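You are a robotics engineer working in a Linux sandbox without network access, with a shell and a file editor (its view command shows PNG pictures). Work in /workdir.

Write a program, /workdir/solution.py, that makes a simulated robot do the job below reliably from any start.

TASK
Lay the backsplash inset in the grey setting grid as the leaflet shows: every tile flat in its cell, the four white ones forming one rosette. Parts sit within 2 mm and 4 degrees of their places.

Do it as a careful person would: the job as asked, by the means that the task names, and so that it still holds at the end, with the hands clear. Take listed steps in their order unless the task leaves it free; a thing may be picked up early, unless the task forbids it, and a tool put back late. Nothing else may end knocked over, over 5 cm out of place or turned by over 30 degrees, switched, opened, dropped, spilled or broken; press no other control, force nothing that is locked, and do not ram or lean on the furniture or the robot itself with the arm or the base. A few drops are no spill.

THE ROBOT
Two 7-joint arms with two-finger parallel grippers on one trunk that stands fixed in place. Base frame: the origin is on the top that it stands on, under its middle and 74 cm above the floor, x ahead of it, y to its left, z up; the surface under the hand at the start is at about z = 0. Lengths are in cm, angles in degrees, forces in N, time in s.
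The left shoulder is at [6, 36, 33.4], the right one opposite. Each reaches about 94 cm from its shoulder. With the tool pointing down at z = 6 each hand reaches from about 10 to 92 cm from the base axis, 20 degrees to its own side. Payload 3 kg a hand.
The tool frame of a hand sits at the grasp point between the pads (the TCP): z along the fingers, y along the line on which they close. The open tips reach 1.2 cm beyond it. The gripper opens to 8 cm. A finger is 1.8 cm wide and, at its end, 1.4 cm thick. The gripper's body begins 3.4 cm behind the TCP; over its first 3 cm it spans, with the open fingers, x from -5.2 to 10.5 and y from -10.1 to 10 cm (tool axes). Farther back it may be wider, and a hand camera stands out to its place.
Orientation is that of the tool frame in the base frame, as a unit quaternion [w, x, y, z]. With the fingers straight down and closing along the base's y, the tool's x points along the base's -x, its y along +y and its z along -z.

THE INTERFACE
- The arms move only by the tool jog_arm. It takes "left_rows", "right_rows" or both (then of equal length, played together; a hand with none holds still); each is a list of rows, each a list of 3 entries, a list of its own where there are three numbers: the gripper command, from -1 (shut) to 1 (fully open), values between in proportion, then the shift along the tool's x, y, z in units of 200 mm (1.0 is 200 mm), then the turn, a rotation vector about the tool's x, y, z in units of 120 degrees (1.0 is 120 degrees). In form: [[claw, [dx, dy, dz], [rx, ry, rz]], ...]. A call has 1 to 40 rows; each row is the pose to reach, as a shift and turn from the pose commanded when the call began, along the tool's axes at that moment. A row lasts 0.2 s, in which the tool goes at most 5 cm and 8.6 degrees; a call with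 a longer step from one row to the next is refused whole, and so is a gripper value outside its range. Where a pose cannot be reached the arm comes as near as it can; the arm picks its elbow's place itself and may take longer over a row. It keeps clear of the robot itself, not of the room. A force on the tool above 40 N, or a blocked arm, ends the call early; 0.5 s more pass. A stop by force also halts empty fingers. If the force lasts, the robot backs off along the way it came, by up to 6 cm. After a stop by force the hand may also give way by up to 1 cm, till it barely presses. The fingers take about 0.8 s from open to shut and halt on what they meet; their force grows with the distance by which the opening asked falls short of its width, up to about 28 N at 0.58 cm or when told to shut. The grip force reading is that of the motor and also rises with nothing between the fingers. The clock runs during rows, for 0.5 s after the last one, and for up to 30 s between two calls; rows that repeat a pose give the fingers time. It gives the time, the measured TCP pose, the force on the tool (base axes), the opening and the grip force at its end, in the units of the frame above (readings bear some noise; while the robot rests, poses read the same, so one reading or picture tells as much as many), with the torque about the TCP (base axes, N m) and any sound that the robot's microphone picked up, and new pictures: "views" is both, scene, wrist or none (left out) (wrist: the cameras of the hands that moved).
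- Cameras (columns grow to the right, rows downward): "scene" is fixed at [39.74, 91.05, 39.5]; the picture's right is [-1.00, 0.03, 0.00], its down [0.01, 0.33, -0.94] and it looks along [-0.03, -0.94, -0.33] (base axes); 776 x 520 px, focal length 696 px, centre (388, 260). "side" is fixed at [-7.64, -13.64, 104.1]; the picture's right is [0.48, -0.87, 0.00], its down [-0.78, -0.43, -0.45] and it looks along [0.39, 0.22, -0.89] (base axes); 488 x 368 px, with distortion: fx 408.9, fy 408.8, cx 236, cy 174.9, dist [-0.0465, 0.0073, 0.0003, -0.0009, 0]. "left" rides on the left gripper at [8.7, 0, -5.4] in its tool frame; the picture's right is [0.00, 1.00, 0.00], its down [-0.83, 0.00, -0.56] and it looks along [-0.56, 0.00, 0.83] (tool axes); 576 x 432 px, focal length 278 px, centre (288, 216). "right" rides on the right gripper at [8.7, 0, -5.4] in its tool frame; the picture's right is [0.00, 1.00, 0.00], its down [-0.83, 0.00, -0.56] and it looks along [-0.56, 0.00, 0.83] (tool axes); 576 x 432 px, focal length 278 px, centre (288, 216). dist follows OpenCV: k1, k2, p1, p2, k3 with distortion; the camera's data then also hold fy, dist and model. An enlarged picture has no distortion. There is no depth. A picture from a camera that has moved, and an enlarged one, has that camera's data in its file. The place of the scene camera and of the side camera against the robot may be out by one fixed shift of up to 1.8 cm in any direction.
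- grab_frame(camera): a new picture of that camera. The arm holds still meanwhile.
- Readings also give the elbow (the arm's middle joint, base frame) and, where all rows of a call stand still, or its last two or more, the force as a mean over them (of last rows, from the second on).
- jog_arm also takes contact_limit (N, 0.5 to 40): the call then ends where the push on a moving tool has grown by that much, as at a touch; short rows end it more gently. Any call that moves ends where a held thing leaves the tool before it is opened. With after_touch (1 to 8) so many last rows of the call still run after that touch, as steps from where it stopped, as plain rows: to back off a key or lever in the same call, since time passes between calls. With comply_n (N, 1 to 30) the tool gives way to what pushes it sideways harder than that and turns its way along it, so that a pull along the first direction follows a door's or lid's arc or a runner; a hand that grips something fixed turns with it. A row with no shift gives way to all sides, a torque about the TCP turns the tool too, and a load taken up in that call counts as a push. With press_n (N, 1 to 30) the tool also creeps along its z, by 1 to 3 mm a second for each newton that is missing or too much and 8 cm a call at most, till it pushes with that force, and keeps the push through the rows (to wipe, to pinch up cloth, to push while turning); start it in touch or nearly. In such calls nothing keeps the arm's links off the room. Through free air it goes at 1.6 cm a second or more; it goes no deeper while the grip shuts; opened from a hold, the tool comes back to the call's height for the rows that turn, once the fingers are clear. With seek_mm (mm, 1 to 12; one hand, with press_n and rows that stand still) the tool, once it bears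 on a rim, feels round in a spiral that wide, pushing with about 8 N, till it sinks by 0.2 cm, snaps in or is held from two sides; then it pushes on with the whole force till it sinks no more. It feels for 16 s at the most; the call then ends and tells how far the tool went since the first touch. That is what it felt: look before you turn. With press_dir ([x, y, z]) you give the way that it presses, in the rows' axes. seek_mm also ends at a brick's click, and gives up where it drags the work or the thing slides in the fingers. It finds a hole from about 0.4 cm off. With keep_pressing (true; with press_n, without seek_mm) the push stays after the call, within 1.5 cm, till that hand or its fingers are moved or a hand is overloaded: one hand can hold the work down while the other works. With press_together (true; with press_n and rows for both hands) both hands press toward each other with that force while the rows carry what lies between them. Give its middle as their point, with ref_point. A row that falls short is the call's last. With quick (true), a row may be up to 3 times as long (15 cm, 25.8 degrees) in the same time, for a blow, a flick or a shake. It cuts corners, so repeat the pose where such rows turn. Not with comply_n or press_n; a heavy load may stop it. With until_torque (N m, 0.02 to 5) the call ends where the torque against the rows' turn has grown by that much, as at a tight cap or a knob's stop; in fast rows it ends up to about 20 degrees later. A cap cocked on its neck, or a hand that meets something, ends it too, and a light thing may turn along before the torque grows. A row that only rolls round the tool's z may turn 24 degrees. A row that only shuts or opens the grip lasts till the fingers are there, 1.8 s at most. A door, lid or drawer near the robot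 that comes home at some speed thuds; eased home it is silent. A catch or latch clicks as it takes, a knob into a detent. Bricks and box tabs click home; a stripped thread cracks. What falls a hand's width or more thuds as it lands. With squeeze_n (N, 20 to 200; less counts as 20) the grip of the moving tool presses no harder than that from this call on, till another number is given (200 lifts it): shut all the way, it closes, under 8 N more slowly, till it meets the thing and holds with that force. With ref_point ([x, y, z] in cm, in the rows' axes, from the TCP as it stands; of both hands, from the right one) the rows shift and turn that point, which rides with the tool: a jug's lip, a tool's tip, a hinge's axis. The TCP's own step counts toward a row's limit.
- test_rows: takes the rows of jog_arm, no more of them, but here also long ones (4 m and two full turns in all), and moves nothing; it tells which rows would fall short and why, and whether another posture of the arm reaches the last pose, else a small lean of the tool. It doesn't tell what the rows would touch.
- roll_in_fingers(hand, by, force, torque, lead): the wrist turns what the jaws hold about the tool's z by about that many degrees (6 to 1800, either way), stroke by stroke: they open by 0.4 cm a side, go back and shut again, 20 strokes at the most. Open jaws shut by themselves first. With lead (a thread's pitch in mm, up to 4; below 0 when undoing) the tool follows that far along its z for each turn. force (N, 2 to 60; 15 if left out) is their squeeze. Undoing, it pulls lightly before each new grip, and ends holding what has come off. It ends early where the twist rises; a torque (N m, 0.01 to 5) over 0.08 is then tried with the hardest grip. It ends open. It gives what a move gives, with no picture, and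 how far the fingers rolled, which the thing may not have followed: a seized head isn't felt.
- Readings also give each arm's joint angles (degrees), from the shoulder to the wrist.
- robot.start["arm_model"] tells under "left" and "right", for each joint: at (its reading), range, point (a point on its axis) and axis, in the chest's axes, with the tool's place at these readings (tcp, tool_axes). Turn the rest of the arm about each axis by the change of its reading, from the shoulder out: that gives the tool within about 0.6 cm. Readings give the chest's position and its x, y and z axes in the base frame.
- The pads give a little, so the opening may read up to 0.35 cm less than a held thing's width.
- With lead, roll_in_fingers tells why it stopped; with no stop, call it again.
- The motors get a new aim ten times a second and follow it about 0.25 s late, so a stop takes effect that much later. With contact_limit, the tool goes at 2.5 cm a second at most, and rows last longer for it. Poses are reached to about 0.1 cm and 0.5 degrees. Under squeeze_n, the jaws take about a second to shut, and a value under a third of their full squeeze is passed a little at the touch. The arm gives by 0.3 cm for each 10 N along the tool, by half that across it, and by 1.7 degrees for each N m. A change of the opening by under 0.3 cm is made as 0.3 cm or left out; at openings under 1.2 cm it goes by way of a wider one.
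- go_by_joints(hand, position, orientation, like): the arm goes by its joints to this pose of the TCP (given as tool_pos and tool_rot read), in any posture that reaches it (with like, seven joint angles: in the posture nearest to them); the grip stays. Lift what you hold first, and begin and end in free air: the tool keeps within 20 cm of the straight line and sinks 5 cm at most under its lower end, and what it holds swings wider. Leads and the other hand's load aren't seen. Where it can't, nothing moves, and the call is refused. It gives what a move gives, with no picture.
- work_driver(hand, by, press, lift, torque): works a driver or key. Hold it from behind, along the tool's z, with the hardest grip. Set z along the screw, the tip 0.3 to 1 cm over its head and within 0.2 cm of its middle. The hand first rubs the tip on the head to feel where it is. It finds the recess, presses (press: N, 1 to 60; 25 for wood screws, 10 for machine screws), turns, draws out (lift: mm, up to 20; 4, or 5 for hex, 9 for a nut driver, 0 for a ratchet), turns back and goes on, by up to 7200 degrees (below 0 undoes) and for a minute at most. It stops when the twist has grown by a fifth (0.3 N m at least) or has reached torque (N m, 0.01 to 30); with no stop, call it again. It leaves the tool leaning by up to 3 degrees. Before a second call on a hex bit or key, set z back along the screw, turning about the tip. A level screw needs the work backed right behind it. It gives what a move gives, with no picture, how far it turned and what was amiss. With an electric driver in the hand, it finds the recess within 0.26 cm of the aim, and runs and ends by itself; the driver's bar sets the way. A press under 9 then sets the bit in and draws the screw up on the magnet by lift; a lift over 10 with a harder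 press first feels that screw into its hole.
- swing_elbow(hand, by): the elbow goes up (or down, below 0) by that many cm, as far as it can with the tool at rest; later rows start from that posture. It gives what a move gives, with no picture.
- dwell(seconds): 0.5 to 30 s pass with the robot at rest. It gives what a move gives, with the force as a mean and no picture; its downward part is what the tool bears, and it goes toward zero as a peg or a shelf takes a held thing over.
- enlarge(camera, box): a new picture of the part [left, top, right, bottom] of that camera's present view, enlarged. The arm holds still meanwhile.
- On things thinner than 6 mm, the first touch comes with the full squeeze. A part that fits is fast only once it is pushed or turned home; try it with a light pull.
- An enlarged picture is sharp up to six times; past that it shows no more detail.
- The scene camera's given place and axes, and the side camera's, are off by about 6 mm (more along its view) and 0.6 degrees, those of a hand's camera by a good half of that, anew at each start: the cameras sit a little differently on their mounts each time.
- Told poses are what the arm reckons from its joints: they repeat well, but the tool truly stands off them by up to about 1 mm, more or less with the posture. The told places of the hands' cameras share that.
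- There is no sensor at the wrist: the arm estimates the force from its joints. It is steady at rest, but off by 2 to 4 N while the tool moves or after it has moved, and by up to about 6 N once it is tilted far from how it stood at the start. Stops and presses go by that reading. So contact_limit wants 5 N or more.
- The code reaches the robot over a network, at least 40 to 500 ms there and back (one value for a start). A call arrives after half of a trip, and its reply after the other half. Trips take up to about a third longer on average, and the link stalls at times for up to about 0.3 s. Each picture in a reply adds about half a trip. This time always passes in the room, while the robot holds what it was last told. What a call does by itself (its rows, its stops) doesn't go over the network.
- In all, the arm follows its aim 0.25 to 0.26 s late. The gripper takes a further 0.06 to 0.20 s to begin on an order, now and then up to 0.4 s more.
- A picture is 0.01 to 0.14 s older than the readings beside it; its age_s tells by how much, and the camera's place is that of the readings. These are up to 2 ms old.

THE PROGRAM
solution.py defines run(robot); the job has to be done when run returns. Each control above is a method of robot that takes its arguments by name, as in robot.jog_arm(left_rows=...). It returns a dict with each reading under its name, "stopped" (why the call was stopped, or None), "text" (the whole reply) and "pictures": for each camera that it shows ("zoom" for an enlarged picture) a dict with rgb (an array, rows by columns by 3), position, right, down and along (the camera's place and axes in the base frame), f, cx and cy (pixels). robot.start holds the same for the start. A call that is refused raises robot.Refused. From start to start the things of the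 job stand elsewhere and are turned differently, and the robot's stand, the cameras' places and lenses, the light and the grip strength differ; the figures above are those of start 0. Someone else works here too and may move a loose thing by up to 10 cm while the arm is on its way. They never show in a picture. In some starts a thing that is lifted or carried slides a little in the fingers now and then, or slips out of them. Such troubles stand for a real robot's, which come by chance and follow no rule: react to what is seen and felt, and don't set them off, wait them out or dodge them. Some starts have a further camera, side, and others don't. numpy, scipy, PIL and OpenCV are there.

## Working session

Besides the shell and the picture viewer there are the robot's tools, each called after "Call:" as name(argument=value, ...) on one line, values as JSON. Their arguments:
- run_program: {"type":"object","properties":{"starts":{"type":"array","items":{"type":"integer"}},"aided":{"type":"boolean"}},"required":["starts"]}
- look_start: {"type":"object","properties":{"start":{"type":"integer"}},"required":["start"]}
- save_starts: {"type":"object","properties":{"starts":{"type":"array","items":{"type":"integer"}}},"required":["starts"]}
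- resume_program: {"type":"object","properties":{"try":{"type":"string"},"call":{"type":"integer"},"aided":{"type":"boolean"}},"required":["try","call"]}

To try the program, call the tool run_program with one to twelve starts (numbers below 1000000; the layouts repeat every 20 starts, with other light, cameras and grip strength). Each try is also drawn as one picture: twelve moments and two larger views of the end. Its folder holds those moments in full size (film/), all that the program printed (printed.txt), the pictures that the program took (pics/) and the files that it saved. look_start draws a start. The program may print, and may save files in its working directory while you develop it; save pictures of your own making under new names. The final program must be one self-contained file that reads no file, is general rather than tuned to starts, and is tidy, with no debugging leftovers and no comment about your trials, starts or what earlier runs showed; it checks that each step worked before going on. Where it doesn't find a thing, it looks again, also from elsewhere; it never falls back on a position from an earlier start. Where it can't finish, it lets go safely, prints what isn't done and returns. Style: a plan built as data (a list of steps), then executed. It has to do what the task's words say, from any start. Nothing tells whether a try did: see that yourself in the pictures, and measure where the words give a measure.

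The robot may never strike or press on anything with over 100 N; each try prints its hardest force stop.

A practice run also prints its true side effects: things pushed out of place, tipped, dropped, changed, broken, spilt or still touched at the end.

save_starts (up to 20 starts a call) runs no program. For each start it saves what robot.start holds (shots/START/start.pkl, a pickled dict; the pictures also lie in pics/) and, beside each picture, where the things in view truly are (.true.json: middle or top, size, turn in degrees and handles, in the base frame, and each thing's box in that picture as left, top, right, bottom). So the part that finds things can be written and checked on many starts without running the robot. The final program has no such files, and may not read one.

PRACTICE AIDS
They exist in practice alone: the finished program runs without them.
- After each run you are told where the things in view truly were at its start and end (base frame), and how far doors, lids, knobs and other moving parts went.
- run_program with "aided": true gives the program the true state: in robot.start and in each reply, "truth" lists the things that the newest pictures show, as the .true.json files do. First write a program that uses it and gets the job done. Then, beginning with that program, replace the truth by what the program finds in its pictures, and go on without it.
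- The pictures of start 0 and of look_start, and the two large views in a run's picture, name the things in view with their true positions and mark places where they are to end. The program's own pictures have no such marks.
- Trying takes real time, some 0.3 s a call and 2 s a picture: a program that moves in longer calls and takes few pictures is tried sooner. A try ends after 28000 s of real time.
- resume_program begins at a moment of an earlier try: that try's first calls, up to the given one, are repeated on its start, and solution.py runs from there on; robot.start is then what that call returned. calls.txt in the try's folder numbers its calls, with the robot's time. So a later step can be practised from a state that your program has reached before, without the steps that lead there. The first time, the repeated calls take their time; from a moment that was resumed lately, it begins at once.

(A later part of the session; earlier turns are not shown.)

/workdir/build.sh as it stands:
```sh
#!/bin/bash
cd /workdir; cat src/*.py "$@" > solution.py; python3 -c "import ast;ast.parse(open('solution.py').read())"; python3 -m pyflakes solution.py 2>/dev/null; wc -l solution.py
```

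Call:
resume_program(try="039_start117", call=512)

```text
start 117: the program ran to its end; ended at 899 s after 0 calls; force stops 0; side effects: none; picture: runs/043_start117/film.png
truly, at the start (base frame, cm): rosette tile middle [17.3, 13.6, 0.5], turned -2.0 degrees; blue border tile middle [17.6, -5.8, 0.5], turned 18.0 degrees; yellow border tile middle [14.2, -15.9, 0.5], turned 11.0 degrees; red corner tile middle [17.6, 37.6, 0.5], turned -123.0 degrees; green pencil trim middle [43.8, 28.8, 0.8], turned -90.0 degrees; rosette tile middle [21.6, 27.0, 0.5], turned -109.0 degrees; blue border tile middle [25.1, -15.4, 0.5], turned 14.0 degrees; yellow border tile middle [15.4, -27.5, 0.5], turned -35.0 degrees; red corner tile middle [28.1, 32.3, 0.5], turned -59.0 degrees; green pencil trim middle [52.1, 31.4, 0.8], turned -98.0 degrees; rosette tile middle [32.8, 20.7, 0.5], turned 179.0 degrees; blue border tile middle [33.2, -17.6, 0.5], turned 2.0 degrees; yellow border tile middle [33.3, -12.5, 0.5], turned -16.0 degrees; red corner tile middle [26.9, 38.6, 0.5], turned -85.0 degrees; green pencil trim middle [40.5, -19.8, 0.8], turned -84.0 degrees; rosette tile middle [36.3, 30.6, 0.5], turned -71.0 degrees
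truly, at the end (base frame, cm): rosette tile middle [36.8, 6.4, 2.0], turned 90.0 degrees; blue border tile middle [36.8, 10.4, 2.0], turned 0.0 degrees; yellow border tile middle [40.8, 6.4, 2.0], turned 90.0 degrees; red corner tile middle [40.7, -2.7, 2.0], turned 180.0 degrees; green pencil trim middle [43.8, 28.8, 0.8], turned -90.0 degrees; rosette tile middle [36.8, 1.2, 2.0], turned 0.0 degrees; blue border tile middle [27.6, 6.3, 2.0], turned -90.0 degrees; yellow border tile middle [36.8, -2.7, 2.0], turned 0.0 degrees; red corner tile middle [27.7, 10.3, 2.0], turned -90.0 degrees; green pencil trim middle [52.1, 31.4, 0.8], turned -98.0 degrees; rosette tile middle [31.6, 6.4, 2.0], turned -180.0 degrees; blue border tile middle [40.7, 1.2, 2.0], turned 90.0 degrees; yellow border tile middle [31.6, 10.3, 2.0], turned 0.0 degrees; red corner tile middle [27.7, -2.7, 2.0], turned -180.0 degrees; green pencil trim middle [33.2, 12.6, 2.5], turned 0.0 degrees; rosette tile middle [31.6, 1.2, 2.0], turned -90.0 degrees
t: 899.2
left_tool_pos: [40.0, 52.02, 47.99]
left_tool_rot: [-0.003, 0.0, 1.0, 0.002]
left_ft_force: [-0.1, 0.7, -0.9]
left_mean force: [-0.41, 0.79, -0.8]
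left_torque: [-0.02, -0.04, 0.11]
left_opening: 7.97
left_gripper_force: 0.1
left_joint angles: [13.4, -38.4, -27.6, 128.0, -17.0, 87.5, -8.0]
left_elbow: [-6.6, 42.9, 62.68]
right_tool_pos: [33.35, 12.57, 3.89]
right_tool_rot: [0.002, 1.0, -0.001, -0.001]
right_ft_force: [-1.2, -1.8, -0.6]
right_mean force: [-0.99, -1.6, -1.0]
right_torque: [0.07, -0.04, 0.05]
right_opening: 2.11
right_gripper_force: 0.1
right_joint angles: [-3.9, 66.4, 65.9, 117.7, -77.6, 59.0, -74.8]
right_elbow: [36.72, -30.6, 43.01]
right joints allow a turn about the tool's z of: [270.0, -130.0]
chest position: [0.01, -0.01, 33.39]
chest axes: [[1.0, 0.0, 0.0], [0.0, 1.0, 0.0], [0.0, 0.0, 1.0]]
```

Call:
resume_program(try="038_start103", call=393)

```text
start 103: the program ran to its end; ended at 623 s after 0 calls; force stops 1, the hardest at 40 N; side effects: ti corner0 is still touched; picture: runs/044_start103/film.png
truly, at the start (base frame, cm): rosette tile middle [16.3, 10.6, 0.5], turned 28.0 degrees; blue border tile middle [18.0, -9.0, 0.5], turned -2.0 degrees; yellow border tile middle [19.9, -14.1, 0.5], turned -15.0 degrees; red corner tile middle [21.4, 36.8, 0.5], turned -67.0 degrees; green pencil trim middle [43.5, 27.7, 0.8], turned -83.0 degrees; rosette tile middle [23.7, 24.2, 0.5], turned -85.0 degrees; blue border tile middle [25.3, -23.6, 0.5], turned -14.0 degrees; yellow border tile middle [35.2, -36.0, 0.5], turned 2.0 degrees; red corner tile middle [29.8, 35.1, 0.5], turned -88.0 degrees; green pencil trim middle [49.0, 30.0, 0.8], turned -96.0 degrees; rosette tile middle [32.0, 22.2, 0.5], turned -173.0 degrees; blue border tile middle [32.9, -18.4, 0.5], turned -1.0 degrees; yellow border tile middle [32.1, -12.0, 0.5], turned 18.0 degrees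; red corner tile middle [24.4, 29.9, 0.5], turned -69.0 degrees; green pencil trim middle [40.5, -21.7, 0.8], turned -85.0 degrees; rosette tile middle [35.3, 30.1, 0.5], turned -95.0 degrees
truly, at the end (base frame, cm): rosette tile middle [31.6, 6.4, 2.0], turned -180.0 degrees; blue border tile middle [27.6, 6.4, 2.0], turned -90.0 degrees; yellow border tile middle [31.6, 10.3, 2.0], turned 0.0 degrees; red corner tile middle [21.4, 36.8, 0.5], turned -67.0 degrees; green pencil trim middle [43.5, 27.7, 0.8], turned -83.0 degrees; rosette tile middle [31.6, 1.2, 2.0], turned -90.0 degrees; blue border tile middle [31.6, -2.8, 2.0], turned 0.0 degrees; yellow border tile middle [36.8, -2.7, 2.0], turned -1.0 degrees; red corner tile middle [27.6, -2.7, 2.0], turned -90.0 degrees; green pencil trim middle [49.0, 30.0, 0.8], turned -96.0 degrees; rosette tile middle [36.7, 6.3, 2.0], turned 90.0 degrees; blue border tile middle [40.7, 1.3, 2.0], turned 90.0 degrees; yellow border tile middle [27.7, 1.3, 2.0], turned -90.0 degrees; red corner tile middle [27.7, 10.4, 2.0], turned -179.0 degrees; green pencil trim middle [40.5, -21.7, 0.8], turned -85.0 degrees; rosette tile middle [36.8, 1.2, 2.0], turned 0.0 degrees
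t: 622.8
left_tool_pos: [22.23, 37.16, 1.73]
left_tool_rot: [-0.399, -0.181, 0.895, -0.082]
left_ft_force: [0.0, 0.0, -0.5]
left_mean force: [-0.18, -0.22, -0.61]
left_torque: [0.2, -0.08, -0.14]
left_opening: 2.33
left_gripper_force: 24.7
left_joint angles: [-100.7, 58.9, 59.2, 157.7, -56.3, 72.3, 51.3]
left_elbow: [7.6, 66.01, 46.12]
right_tool_pos: [40.0, -51.98, 48.0]
right_tool_rot: [-0.001, -0.001, 1.0, 0.001]
right_ft_force: [-2.3, 0.5, 0.2]
right_mean force: [-2.32, 0.4, 0.35]
right_torque: [-0.1, -0.24, 0.13]
right_opening: 8.0
right_gripper_force: 0.0
right_joint angles: [13.5, -38.5, -27.8, 128.0, -16.8, 87.4, -8.1]
right_elbow: [-6.71, -42.99, 62.7]
left joints allow a turn about the tool's z of: [270.0, -110.0]
chest position: [0.0, 0.01, 33.4]
chest axes: [[1.0, 0.0, 0.0], [0.0, 1.0, 0.0], [0.0, 0.0, 1.0]]
stops so far: 1, the hardest at 40 N
```

```bash
cd /workdir && cat > solution.py <<'EOF'
def run(robot):
    s = robot.start
    print(s.get("stopped"), [l for l in s["text"].split("\n") if not l.startswith(("chest", "left_j", "right_j", "left_e", "right_e", "left_tor", "right_tor", "left j", "right j"))])
EOF
```

```text
(no output)
```

Call:
resume_program(try="039_start117", call=517)

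```text
start 117: the program ran to its end; ended at 907 s after 0 calls; force stops 0; side effects: ti trim2 is still touched; picture: runs/045_start117/film.png
truly, at the start (base frame, cm): rosette tile middle [17.3, 13.6, 0.5], turned -2.0 degrees; blue border tile middle [17.6, -5.8, 0.5], turned 18.0 degrees; yellow border tile middle [14.2, -15.9, 0.5], turned 11.0 degrees; red corner tile middle [17.6, 37.6, 0.5], turned -123.0 degrees; green pencil trim middle [43.8, 28.8, 0.8], turned -90.0 degrees; rosette tile middle [21.6, 27.0, 0.5], turned -109.0 degrees; blue border tile middle [25.1, -15.4, 0.5], turned 14.0 degrees; yellow border tile middle [15.4, -27.5, 0.5], turned -35.0 degrees; red corner tile middle [28.1, 32.3, 0.5], turned -59.0 degrees; green pencil trim middle [52.1, 31.4, 0.8], turned -98.0 degrees; rosette tile middle [32.8, 20.7, 0.5], turned 179.0 degrees; blue border tile middle [33.2, -17.6, 0.5], turned 2.0 degrees; yellow border tile middle [33.3, -12.5, 0.5], turned -16.0 degrees; red corner tile middle [26.9, 38.6, 0.5], turned -85.0 degrees; green pencil trim middle [40.5, -19.8, 0.8], turned -84.0 degrees; rosette tile middle [36.3, 30.6, 0.5], turned -71.0 degrees
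truly, at the end (base frame, cm): rosette tile middle [36.8, 6.4, 2.0], turned 90.0 degrees; blue border tile middle [36.8, 10.4, 2.0], turned 0.0 degrees; yellow border tile middle [40.8, 6.4, 2.0], turned 90.0 degrees; red corner tile middle [40.7, -2.7, 2.0], turned 180.0 degrees; green pencil trim middle [43.8, 28.8, 0.8], turned -90.0 degrees; rosette tile middle [36.8, 1.2, 2.0], turned 0.0 degrees; blue border tile middle [27.6, 6.3, 2.0], turned -90.0 degrees; yellow border tile middle [36.8, -2.7, 2.0], turned 0.0 degrees; red corner tile middle [27.7, 10.3, 2.0], turned -90.0 degrees; green pencil trim middle [52.1, 31.4, 0.8], turned -98.0 degrees; rosette tile middle [31.6, 6.4, 2.0], turned -180.0 degrees; blue border tile middle [40.7, 1.2, 2.0], turned 90.0 degrees; yellow border tile middle [31.6, 10.3, 2.0], turned 0.0 degrees; red corner tile middle [27.7, -2.7, 2.0], turned -180.0 degrees; green pencil trim middle [33.2, 12.6, 2.5], turned 0.0 degrees; rosette tile middle [31.6, 1.2, 2.0], turned -90.0 degrees
stopped in row 8 (right hand): the force on the tool changed by as much as was asked; the commanded pose now lies on the row's line, as far along as the tool got ['t: 907.0', 'left_tool_pos: [40.0, 52.02, 47.98]', 'left_tool_rot: [-0.003, 0.0, 1.0, 0.002]', 'left_ft_force: [-0.5, 0.7, -0.7]', 'left_opening: 7.97', 'left_gripper_force: 0.1', 'right_tool_pos: [33.36, 12.66, 4.54]', 'right_tool_rot: [0.002, 1.0, 0.004, -0.002]', 'right_ft_force: [-0.8, -0.7, 1.7]', 'right_opening: 0.0', 'right_gripper_force: 21.0', "stopped in row 8 (right hand): the force on the tool changed by as much as was asked; the commanded pose now lies on the row's line, as far along as the tool got"]
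```

Call:
resume_program(try="038_start103", call=205)

```text
start 103: the program ran to its end; ended at 339 s after 0 calls; force stops 1, the hardest at 40 N; side effects: none; picture: runs/046_start103/film.png
truly, at the start (base frame, cm): rosette tile middle [16.3, 10.6, 0.5], turned 28.0 degrees; blue border tile middle [18.0, -9.0, 0.5], turned -2.0 degrees; yellow border tile middle [19.9, -14.1, 0.5], turned -15.0 degrees; red corner tile middle [21.4, 36.8, 0.5], turned -67.0 degrees; green pencil trim middle [43.5, 27.7, 0.8], turned -83.0 degrees; rosette tile middle [23.7, 24.2, 0.5], turned -85.0 degrees; blue border tile middle [25.3, -23.6, 0.5], turned -14.0 degrees; yellow border tile middle [35.2, -36.0, 0.5], turned 2.0 degrees; red corner tile middle [29.8, 35.1, 0.5], turned -88.0 degrees; green pencil trim middle [49.0, 30.0, 0.8], turned -96.0 degrees; rosette tile middle [32.0, 22.2, 0.5], turned -173.0 degrees; blue border tile middle [32.9, -18.4, 0.5], turned -1.0 degrees; yellow border tile middle [32.1, -12.0, 0.5], turned 18.0 degrees; red corner tile middle [24.4, 29.9, 0.5], turned -69.0 degrees; green pencil trim middle [40.5, -21.7, 0.8], turned -85.0 degrees; rosette tile middle [35.3, 30.1, 0.5], turned -95.0 degrees
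truly, at the end (base frame, cm): rosette tile middle [31.6, 6.4, 2.0], turned -180.0 degrees; blue border tile middle [27.6, 6.4, 2.0], turned -90.0 degrees; yellow border tile middle [19.9, -14.1, 0.5], turned -15.0 degrees; red corner tile middle [21.4, 36.8, 0.5], turned -67.0 degrees; green pencil trim middle [43.5, 27.7, 0.8], turned -83.0 degrees; rosette tile middle [31.6, 1.2, 2.0], turned -90.0 degrees; blue border tile middle [25.3, -23.6, 0.5], turned -14.0 degrees; yellow border tile middle [35.2, -36.0, 0.5], turned 2.0 degrees; red corner tile middle [29.8, 35.1, 0.5], turned -88.0 degrees; green pencil trim middle [49.0, 30.0, 0.8], turned -96.0 degrees; rosette tile middle [36.7, 6.3, 2.0], turned 90.0 degrees; blue border tile middle [40.7, 1.3, 2.0], turned 90.0 degrees; yellow border tile middle [32.1, -12.0, 0.5], turned 18.0 degrees; red corner tile middle [24.4, 29.9, 0.5], turned -69.0 degrees; green pencil trim middle [40.5, -21.7, 0.8], turned -85.0 degrees; rosette tile middle [36.8, 1.2, 2.0], turned 0.0 degrees
stopped in row 8 (left hand): the force on the tool passed its limit at 40 N (the readings are from after the stop); the commanded pose is now the measured one ['t: 339.0', 'left_tool_pos: [27.76, 6.4, 3.74]', 'left_tool_rot: [0.0, 1.0, -0.001, 0.002]', 'left_ft_force: [-0.3, -0.8, 0.6]', 'left_opening: 0.0', 'left_gripper_force: 0.0', 'right_tool_pos: [40.04, -52.02, 48.06]', 'right_tool_rot: [0.0, 0.001, 1.0, 0.001]', 'right_ft_force: [-1.0, 0.1, -0.5]', 'right_opening: 8.0', 'right_gripper_force: 0.1', 'stops so far: 1, the hardest at 40 N', 'stopped in row 8 (left hand): the force on the tool passed its limit at 40 N (the readings are from after the stop); the commanded pose is now the measured one']
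```

Call:
resume_program(try="039_start117", call=533)

```text
start 117: the program ran to its end; ended at 936 s after 0 calls; force stops 1, the hardest at 40 N; side effects: none; picture: runs/047_start117/film.png
truly, at the start (base frame, cm): rosette tile middle [17.3, 13.6, 0.5], turned -2.0 degrees; blue border tile middle [17.6, -5.8, 0.5], turned 18.0 degrees; yellow border tile middle [14.2, -15.9, 0.5], turned 11.0 degrees; red corner tile middle [17.6, 37.6, 0.5], turned -123.0 degrees; green pencil trim middle [43.8, 28.8, 0.8], turned -90.0 degrees; rosette tile middle [21.6, 27.0, 0.5], turned -109.0 degrees; blue border tile middle [25.1, -15.4, 0.5], turned 14.0 degrees; yellow border tile middle [15.4, -27.5, 0.5], turned -35.0 degrees; red corner tile middle [28.1, 32.3, 0.5], turned -59.0 degrees; green pencil trim middle [52.1, 31.4, 0.8], turned -98.0 degrees; rosette tile middle [32.8, 20.7, 0.5], turned 179.0 degrees; blue border tile middle [33.2, -17.6, 0.5], turned 2.0 degrees; yellow border tile middle [33.3, -12.5, 0.5], turned -16.0 degrees; red corner tile middle [26.9, 38.6, 0.5], turned -85.0 degrees; green pencil trim middle [40.5, -19.8, 0.8], turned -84.0 degrees; rosette tile middle [36.3, 30.6, 0.5], turned -71.0 degrees
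truly, at the end (base frame, cm): rosette tile middle [36.8, 6.4, 2.0], turned 90.0 degrees; blue border tile middle [36.8, 10.4, 2.0], turned 0.0 degrees; yellow border tile middle [40.8, 6.4, 2.0], turned 90.0 degrees; red corner tile middle [40.7, -2.7, 2.0], turned 180.0 degrees; green pencil trim middle [43.8, 28.8, 0.8], turned -90.0 degrees; rosette tile middle [36.8, 1.2, 2.0], turned 0.0 degrees; blue border tile middle [27.6, 6.3, 2.0], turned -90.0 degrees; yellow border tile middle [36.8, -2.7, 2.0], turned 0.0 degrees; red corner tile middle [27.7, 10.3, 2.0], turned -90.0 degrees; green pencil trim middle [52.1, 31.4, 0.8], turned -98.0 degrees; rosette tile middle [31.6, 6.4, 2.0], turned -180.0 degrees; blue border tile middle [40.7, 1.2, 2.0], turned 90.0 degrees; yellow border tile middle [31.6, 10.3, 2.0], turned 0.0 degrees; red corner tile middle [27.7, -2.7, 2.0], turned -180.0 degrees; green pencil trim middle [33.2, 12.6, 2.5], turned 0.0 degrees; rosette tile middle [31.6, 1.2, 2.0], turned -90.0 degrees
stopped in row 9 (right hand): the force on the tool passed its limit at 40 N (the readings are from after the stop); the commanded pose is now the measured one ['t: 936.2', 'left_tool_pos: [40.0, 52.02, 47.99]', 'left_tool_rot: [-0.003, 0.0, 1.0, 0.002]', 'left_ft_force: [-0.2, 0.6, -2.1]', 'left_opening: 7.97', 'left_gripper_force: 0.1', 'right_tool_pos: [33.38, 12.42, 4.58]', 'right_tool_rot: [0.0, 1.0, -0.007, -0.002]', 'right_ft_force: [-0.7, -0.6, -0.1]', 'right_opening: 0.1', 'right_gripper_force: 0.0', 'stops so far: 1, the hardest at 40 N', 'stopped in row 9 (right hand): the force on the tool passed its limit at 40 N (the readings are from after the stop); the commanded pose is now the measured one']
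```

```bash
cd /workdir && grep -h -r "passed its limit" runs/*/log.txt runs/*/printed.txt 2>/dev/null | sed -E 's/ +/ /g; s/q \[.*\] stop:/stop:/; s/\(the readings.*//' | cut -c1-260 | head -40; echo; grep -h "sound goal" runs/040_*/log.txt | grep -v "stop: None" | sed -E 's/ +/ /g; s/q \[.*\] stop:/stop:/; s/\((left|right) hand.*//' | cut -c1-170 | head -44; grep -n "SEATED\|^TIP\|^FLOOR_Z" src/*.py
```

```text
 play t=719.5 <module> goal [40.74 10.34 3.73] at [40.72 10.15 3.74] F [0.2, -0.9, 1.6] op 0.0 stop: stopped in row 10 (left hand): the force on the tool passed its limit at 40 N 
 play t=938.8 <module> goal [25.436 2.949 4.56 ] at [25.43 2.78 4.33] F [-1.3, -0.8, -0.1] op 0.0 stop: stopped in row 11 (left hand): the force on the tool passed its limit at 40 N 
 play t=888.7 pick goal [36.868 5.201 3.778] at [38.46 5.05 4.79] F [0.1, -0.3, 1.4] op 0.53 stop: stopped in row 1 (left hand): the force on the tool passed its limit at 43 N 
 play t=759.8 pick goal [ 45.023 -19.092 4.02 ] at [ 45.09 -19.05 5.22] F [1.6, 0.2, -0.6] op 2.7 stop: stopped in row 2 (right hand): the force on the tool passed its limit at 40 N 
 TROUBLE in pick: the right arm stopped: stopped in row 2 (right hand): the force on the tool passed its limit at 40 N 
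 TROUBLE in lay: the right arm stopped: stopped in row 2 (right hand): the force on the tool passed its limit at 40 N 
 play t=773.3 travel goal [52.545 23.717 6.818] at [48.22 -3.95 11.35] F [-0.2, 1.3, -0.6] op 2.66 stop: stopped in row 8 (right hand): the force on the tool passed its limit at 40 N 
 TROUBLE in pick: the right arm stopped: stopped in row 8 (right hand): the force on the tool passed its limit at 40 N 
 TROUBLE in lay: the right arm stopped: stopped in row 8 (right hand): the force on the tool passed its limit at 40 N 
 play t=852.0 touch goal [25.365 2.848 3.87 ] at [25.4 2.79 4.32] F [-0.7, 2.1, 1.8] op 0.0 stop: stopped in row 11 (left hand): the force on the tool passed its limit at 40 N 
 play t=404.4 rescue goal [36.75 1.307 4.53 ] at [36.84 1.92 4.53] F [0.2, -1.3, -0.4] op 0.0 stop: stopped in row 3 (right hand): the force on the tool passed its limit at 40 N 
 play t=439.3 sound goal [36.822 1.742 3.27 ] at [36.86 1.81 4.58] F [2.1, -0.3, -1.8] op 0.0 stop: stopped in row 6 (right hand): the force on the tool passed its limit at 40 N 
 play t=1732.5 settle goal [27.768 10.318 4.48 ] at [27.71 10.35 4.7 ] F [0.3, -1.1, 1.1] op 0.0 stop: stopped in row 3 (left hand): the force on the tool passed its limit at 40 N 
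<run_path>.Trouble: the left arm stopped: stopped in row 3 (left hand): the force on the tool passed its limit at 42 N 
 drag [-0.02 -0.19 0.02] [0.2, -0.9, 1.6] 2.7 ['stops so far: 1, the hardest at 40 N', 'stopped in row 10 (left hand): the force on the tool passed its limit at 40 N 
 drag [-0.006 -0.169 0.01 ] [-1.3, -0.8, -0.1] 2.8 ['stops so far: 2, the hardest at 40 N', 'stopped in row 11 (left hand): the force on the tool passed its limit at 40 N 
While trying to lay trim 2: the right arm stopped: stopped in row 2 (right hand): the force on the tool passed its limit at 40 N 
While trying to lay trim 2: the right arm stopped: stopped in row 8 (right hand): the force on the tool passed its limit at 40 N 
stopped in row 8 (left hand): the force on the tool passed its limit at 40 N 
stopped in row 9 (right hand): the force on the tool passed its limit at 40 N 

 play t=136.8 sound goal [36.695 6.405 3.27 ] at [36.74 6.41 3.73] F [-0.9, 0.6, 0.5] op 0.0 stop: stopped in row 8 
 play t=185.2 sound goal [31.565 6.338 3.27 ] at [31.62 6.33 3.71] F [-1.5, 0.3, -0.2] op 0.0 stop: stopped in row 7 
 play t=215.6 sound goal [31.541 1.248 3.27 ] at [31.57 1.23 3.71] F [-1.2, -0.2, -0.4] op 0.0 stop: stopped in row 8 
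 play t=246.6 sound goal [36.691 1.275 3.27 ] at [36.78 1.27 3.74] F [-1.8, -2.8, 8.2] op 0.0 stop: stopped in row 8 
 play t=278.1 sound goal [40.641 1.203 3.27 ] at [40.68 1.3 3.73] F [-0.5, 1.6, -0.8] op 0.0 stop: stopped in row 9 
 play t=328.5 sound goal [36.806 10.317 3.27 ] at [36.83 10.33 3.7 ] F [0.1, -0.4, 1.2] op 0.0 stop: stopped in row 9 
 play t=358.0 sound goal [27.754 6.381 3.27 ] at [27.77 6.33 3.73] F [-0.6, -1.0, 1.0] op 0.0 stop: stopped in row 7 
 play t=387.0 sound goal [31.63 -2.73 3.27] at [31.66 -2.72 3.72] F [-0.2, 0.2, 1.0] op 0.0 stop: stopped in row 8 
 play t=416.9 sound goal [40.784 6.385 3.27 ] at [40.75 6.35 3.73] F [-0.7, -1.4, 1.0] op 0.0 stop: stopped in row 8 
 play t=446.0 sound goal [31.716 10.35 3.27 ] at [31.73 10.36 3.75] F [-0.6, -1.8, 0.4] op 0.0 stop: stopped in row 8 
 play t=475.6 sound goal [27.761 1.231 3.27 ] at [27.74 1.21 3.74] F [-0.8, -0.2, 0.6] op 0.0 stop: stopped in row 8 
 play t=506.4 sound goal [36.84 -2.733 3.27 ] at [36.87 -2.75 3.72] F [-1.0, -2.0, 1.3] op 0.0 stop: stopped in row 8 
 play t=534.0 sound goal [40.756 10.355 3.27 ] at [40.73 10.39 3.72] F [-1.7, 0.4, 4.6] op 0.0 stop: stopped in row 8 
 play t=584.7 sound goal [27.647 10.351 3.27 ] at [27.64 10.42 3.73] F [-1.1, -0.8, -0.9] op 0.0 stop: stopped in row 9 
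 play t=614.0 sound goal [27.659 -2.789 3.27 ] at [27.67 -2.71 3.72] F [-0.6, 0.1, -0.4] op 0.0 stop: stopped in row 8 
 play t=700.4 sound goal [40.699 -2.717 3.27 ] at [40.72 -2.67 3.72] F [-1.4, 1.1, -1.8] op 0.0 stop: stopped in row 8 
 play t=729.9 sound goal [42.954 4.661 3.87 ] at [42.98 4.71 4.33] F [-1.1, -0.8, -0.8] op 0.0 stop: stopped in row 9 
 play t=759.4 sound goal [33.338 12.577 3.87 ] at [33.32 12.65 4.33] F [-0.2, 0.6, -0.8] op 0.0 stop: stopped in row 9 
 play t=808.9 sound goal [25.382 2.902 3.87 ] at [25.38 2.97 4.31] F [-0.7, -0.4, 2.3] op 0.0 stop: stopped in row 8 
 play t=858.5 sound goal [35.068 -4.942 3.87 ] at [35.08 -4.97 4.3 ] F [0.1, -1.0, 1.5] op 0.0 stop: stopped in row 9 
 play t=155.8 sound goal [36.823 6.37 3.27 ] at [36.81 6.38 3.71] F [0.3, -0.2, -0.4] op 0.0 stop: stopped in row 8 
 play t=188.6 sound goal [31.583 6.409 3.27 ] at [31.61 6.4 3.71] F [0.1, -1.1, 0.2] op 0.0 stop: stopped in row 9 
 play t=223.2 sound goal [31.624 1.249 3.27 ] at [31.65 1.27 3.76] F [0.2, -0.1, 1.4] op 0.0 stop: stopped in row 9 
 play t=282.9 sound goal [36.754 1.21 3.27 ] at [36.78 1.21 3.74] F [-0.6, 0.2, 1.0] op 0.0 stop: stopped in row 8 
 play t=318.5 sound goal [40.684 1.24 3.27 ] at [40.68 1.26 3.71] F [-1.3, -0.4, 1.2] op 0.0 stop: stopped in row 8 
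 play t=353.2 sound goal [36.742 10.34 3.27 ] at [36.75 10.34 3.73] F [-1.0, 0.3, 0.7] op 0.0 stop: stopped in row 8 
 play t=406.6 sound goal [27.695 6.396 3.27 ] at [27.66 6.46 3.73] F [0.4, 0.0, 1.1] op 0.0 stop: stopped in row 8 
 play t=440.4 sound goal [31.664 -2.669 3.27 ] at [31.62 -2.72 3.73] F [-0.3, -0.3, 0.2] op 0.0 stop: stopped in row 9 
 play t=474.4 sound goal [40.735 6.43 3.27 ] at [40.7 6.44 3.71] F [-0.2, 0.5, 0.6] op 0.0 stop: stopped in row 9 
 play t=508.5 sound goal [31.681 10.361 3.27 ] at [31.7 10.37 3.74] F [-0.9, 1.3, 0.3] op 0.0 stop: stopped in row 9 
 play t=543.1 sound goal [27.73 1.236 3.27 ] at [27.72 1.26 3.74] F [-0.1, 1.2, -0.6] op 0.0 stop: stopped in row 8 
 play t=600.1 sound goal [36.824 -2.714 3.27 ] at [36.84 -2.67 3.75] F [-0.6, -0.5, -1.0] op 0.0 stop: stopped in row 8 
 play t=635.1 sound goal [40.731 10.35 3.27 ] at [40.74 10.45 3.73] F [-0.9, 0.5, 1.2] op 0.0 stop: stopped in row 8 
 play t=688.5 sound goal [27.672 10.318 3.27 ] at [27.7 10.37 3.72] F [-0.6, 0.7, 0.7] op 0.0 stop: stopped in row 8 
 play t=724.1 sound goal [27.694 -2.692 3.27 ] at [27.7 -2.7 3.71] F [-1.3, -0.3, 0.9] op 0.0 stop: stopped in row 8 
 play t=839.6 sound goal [40.754 -2.74 3.27 ] at [40.77 -2.79 3.73] F [-1.8, 0.8, 0.7] op 0.0 stop: stopped in row 7 
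 play t=875.0 sound goal [42.933 4.721 3.87 ] at [42.96 4.74 4.33] F [-0.2, -0.4, 1.2] op 0.0 stop: stopped in row 9 
 play t=910.1 sound goal [33.312 12.539 3.87 ] at [33.34 12.53 4.31] F [0.1, 0.6, 0.7] op 0.0 stop: stopped in row 9 
 play t=945.4 sound goal [25.393 2.908 3.87 ] at [25.47 2.92 4.33] F [-0.5, -1.5, 0.5] op 0.0 stop: stopped in row 8 
 play t=1001.5 sound goal [35.127 -4.906 3.87 ] at [35.16 -4.88 4.32] F [-1.7, -0.1, 0.1] op 0.0 stop: stopped in row 9 
src/a_base.py:37:SEATED = 0.13
src/a_base.py:38:TIP, LET_GO, CARRY_Z, HUB = 1.22, 0.7, 3.8, np.array([27.0, 0.0])
src/h_job.py:460:        if abs(self.touch(part)) > SEATED:
src/h_job.py:480:        if self.touch(part) > SEATED:
```

```bash
cd /workdir && ./build.sh && md5sum solution.py tmp/solution_final_c4c5.py && grep -n "open(\|pickle\|truth" solution.py | head
```

```text
1753 solution.py
c4c523f3482705c36e3d4be9331a586a  solution.py
c4c523f3482705c36e3d4be9331a586a  tmp/solution_final_c4c5.py
```

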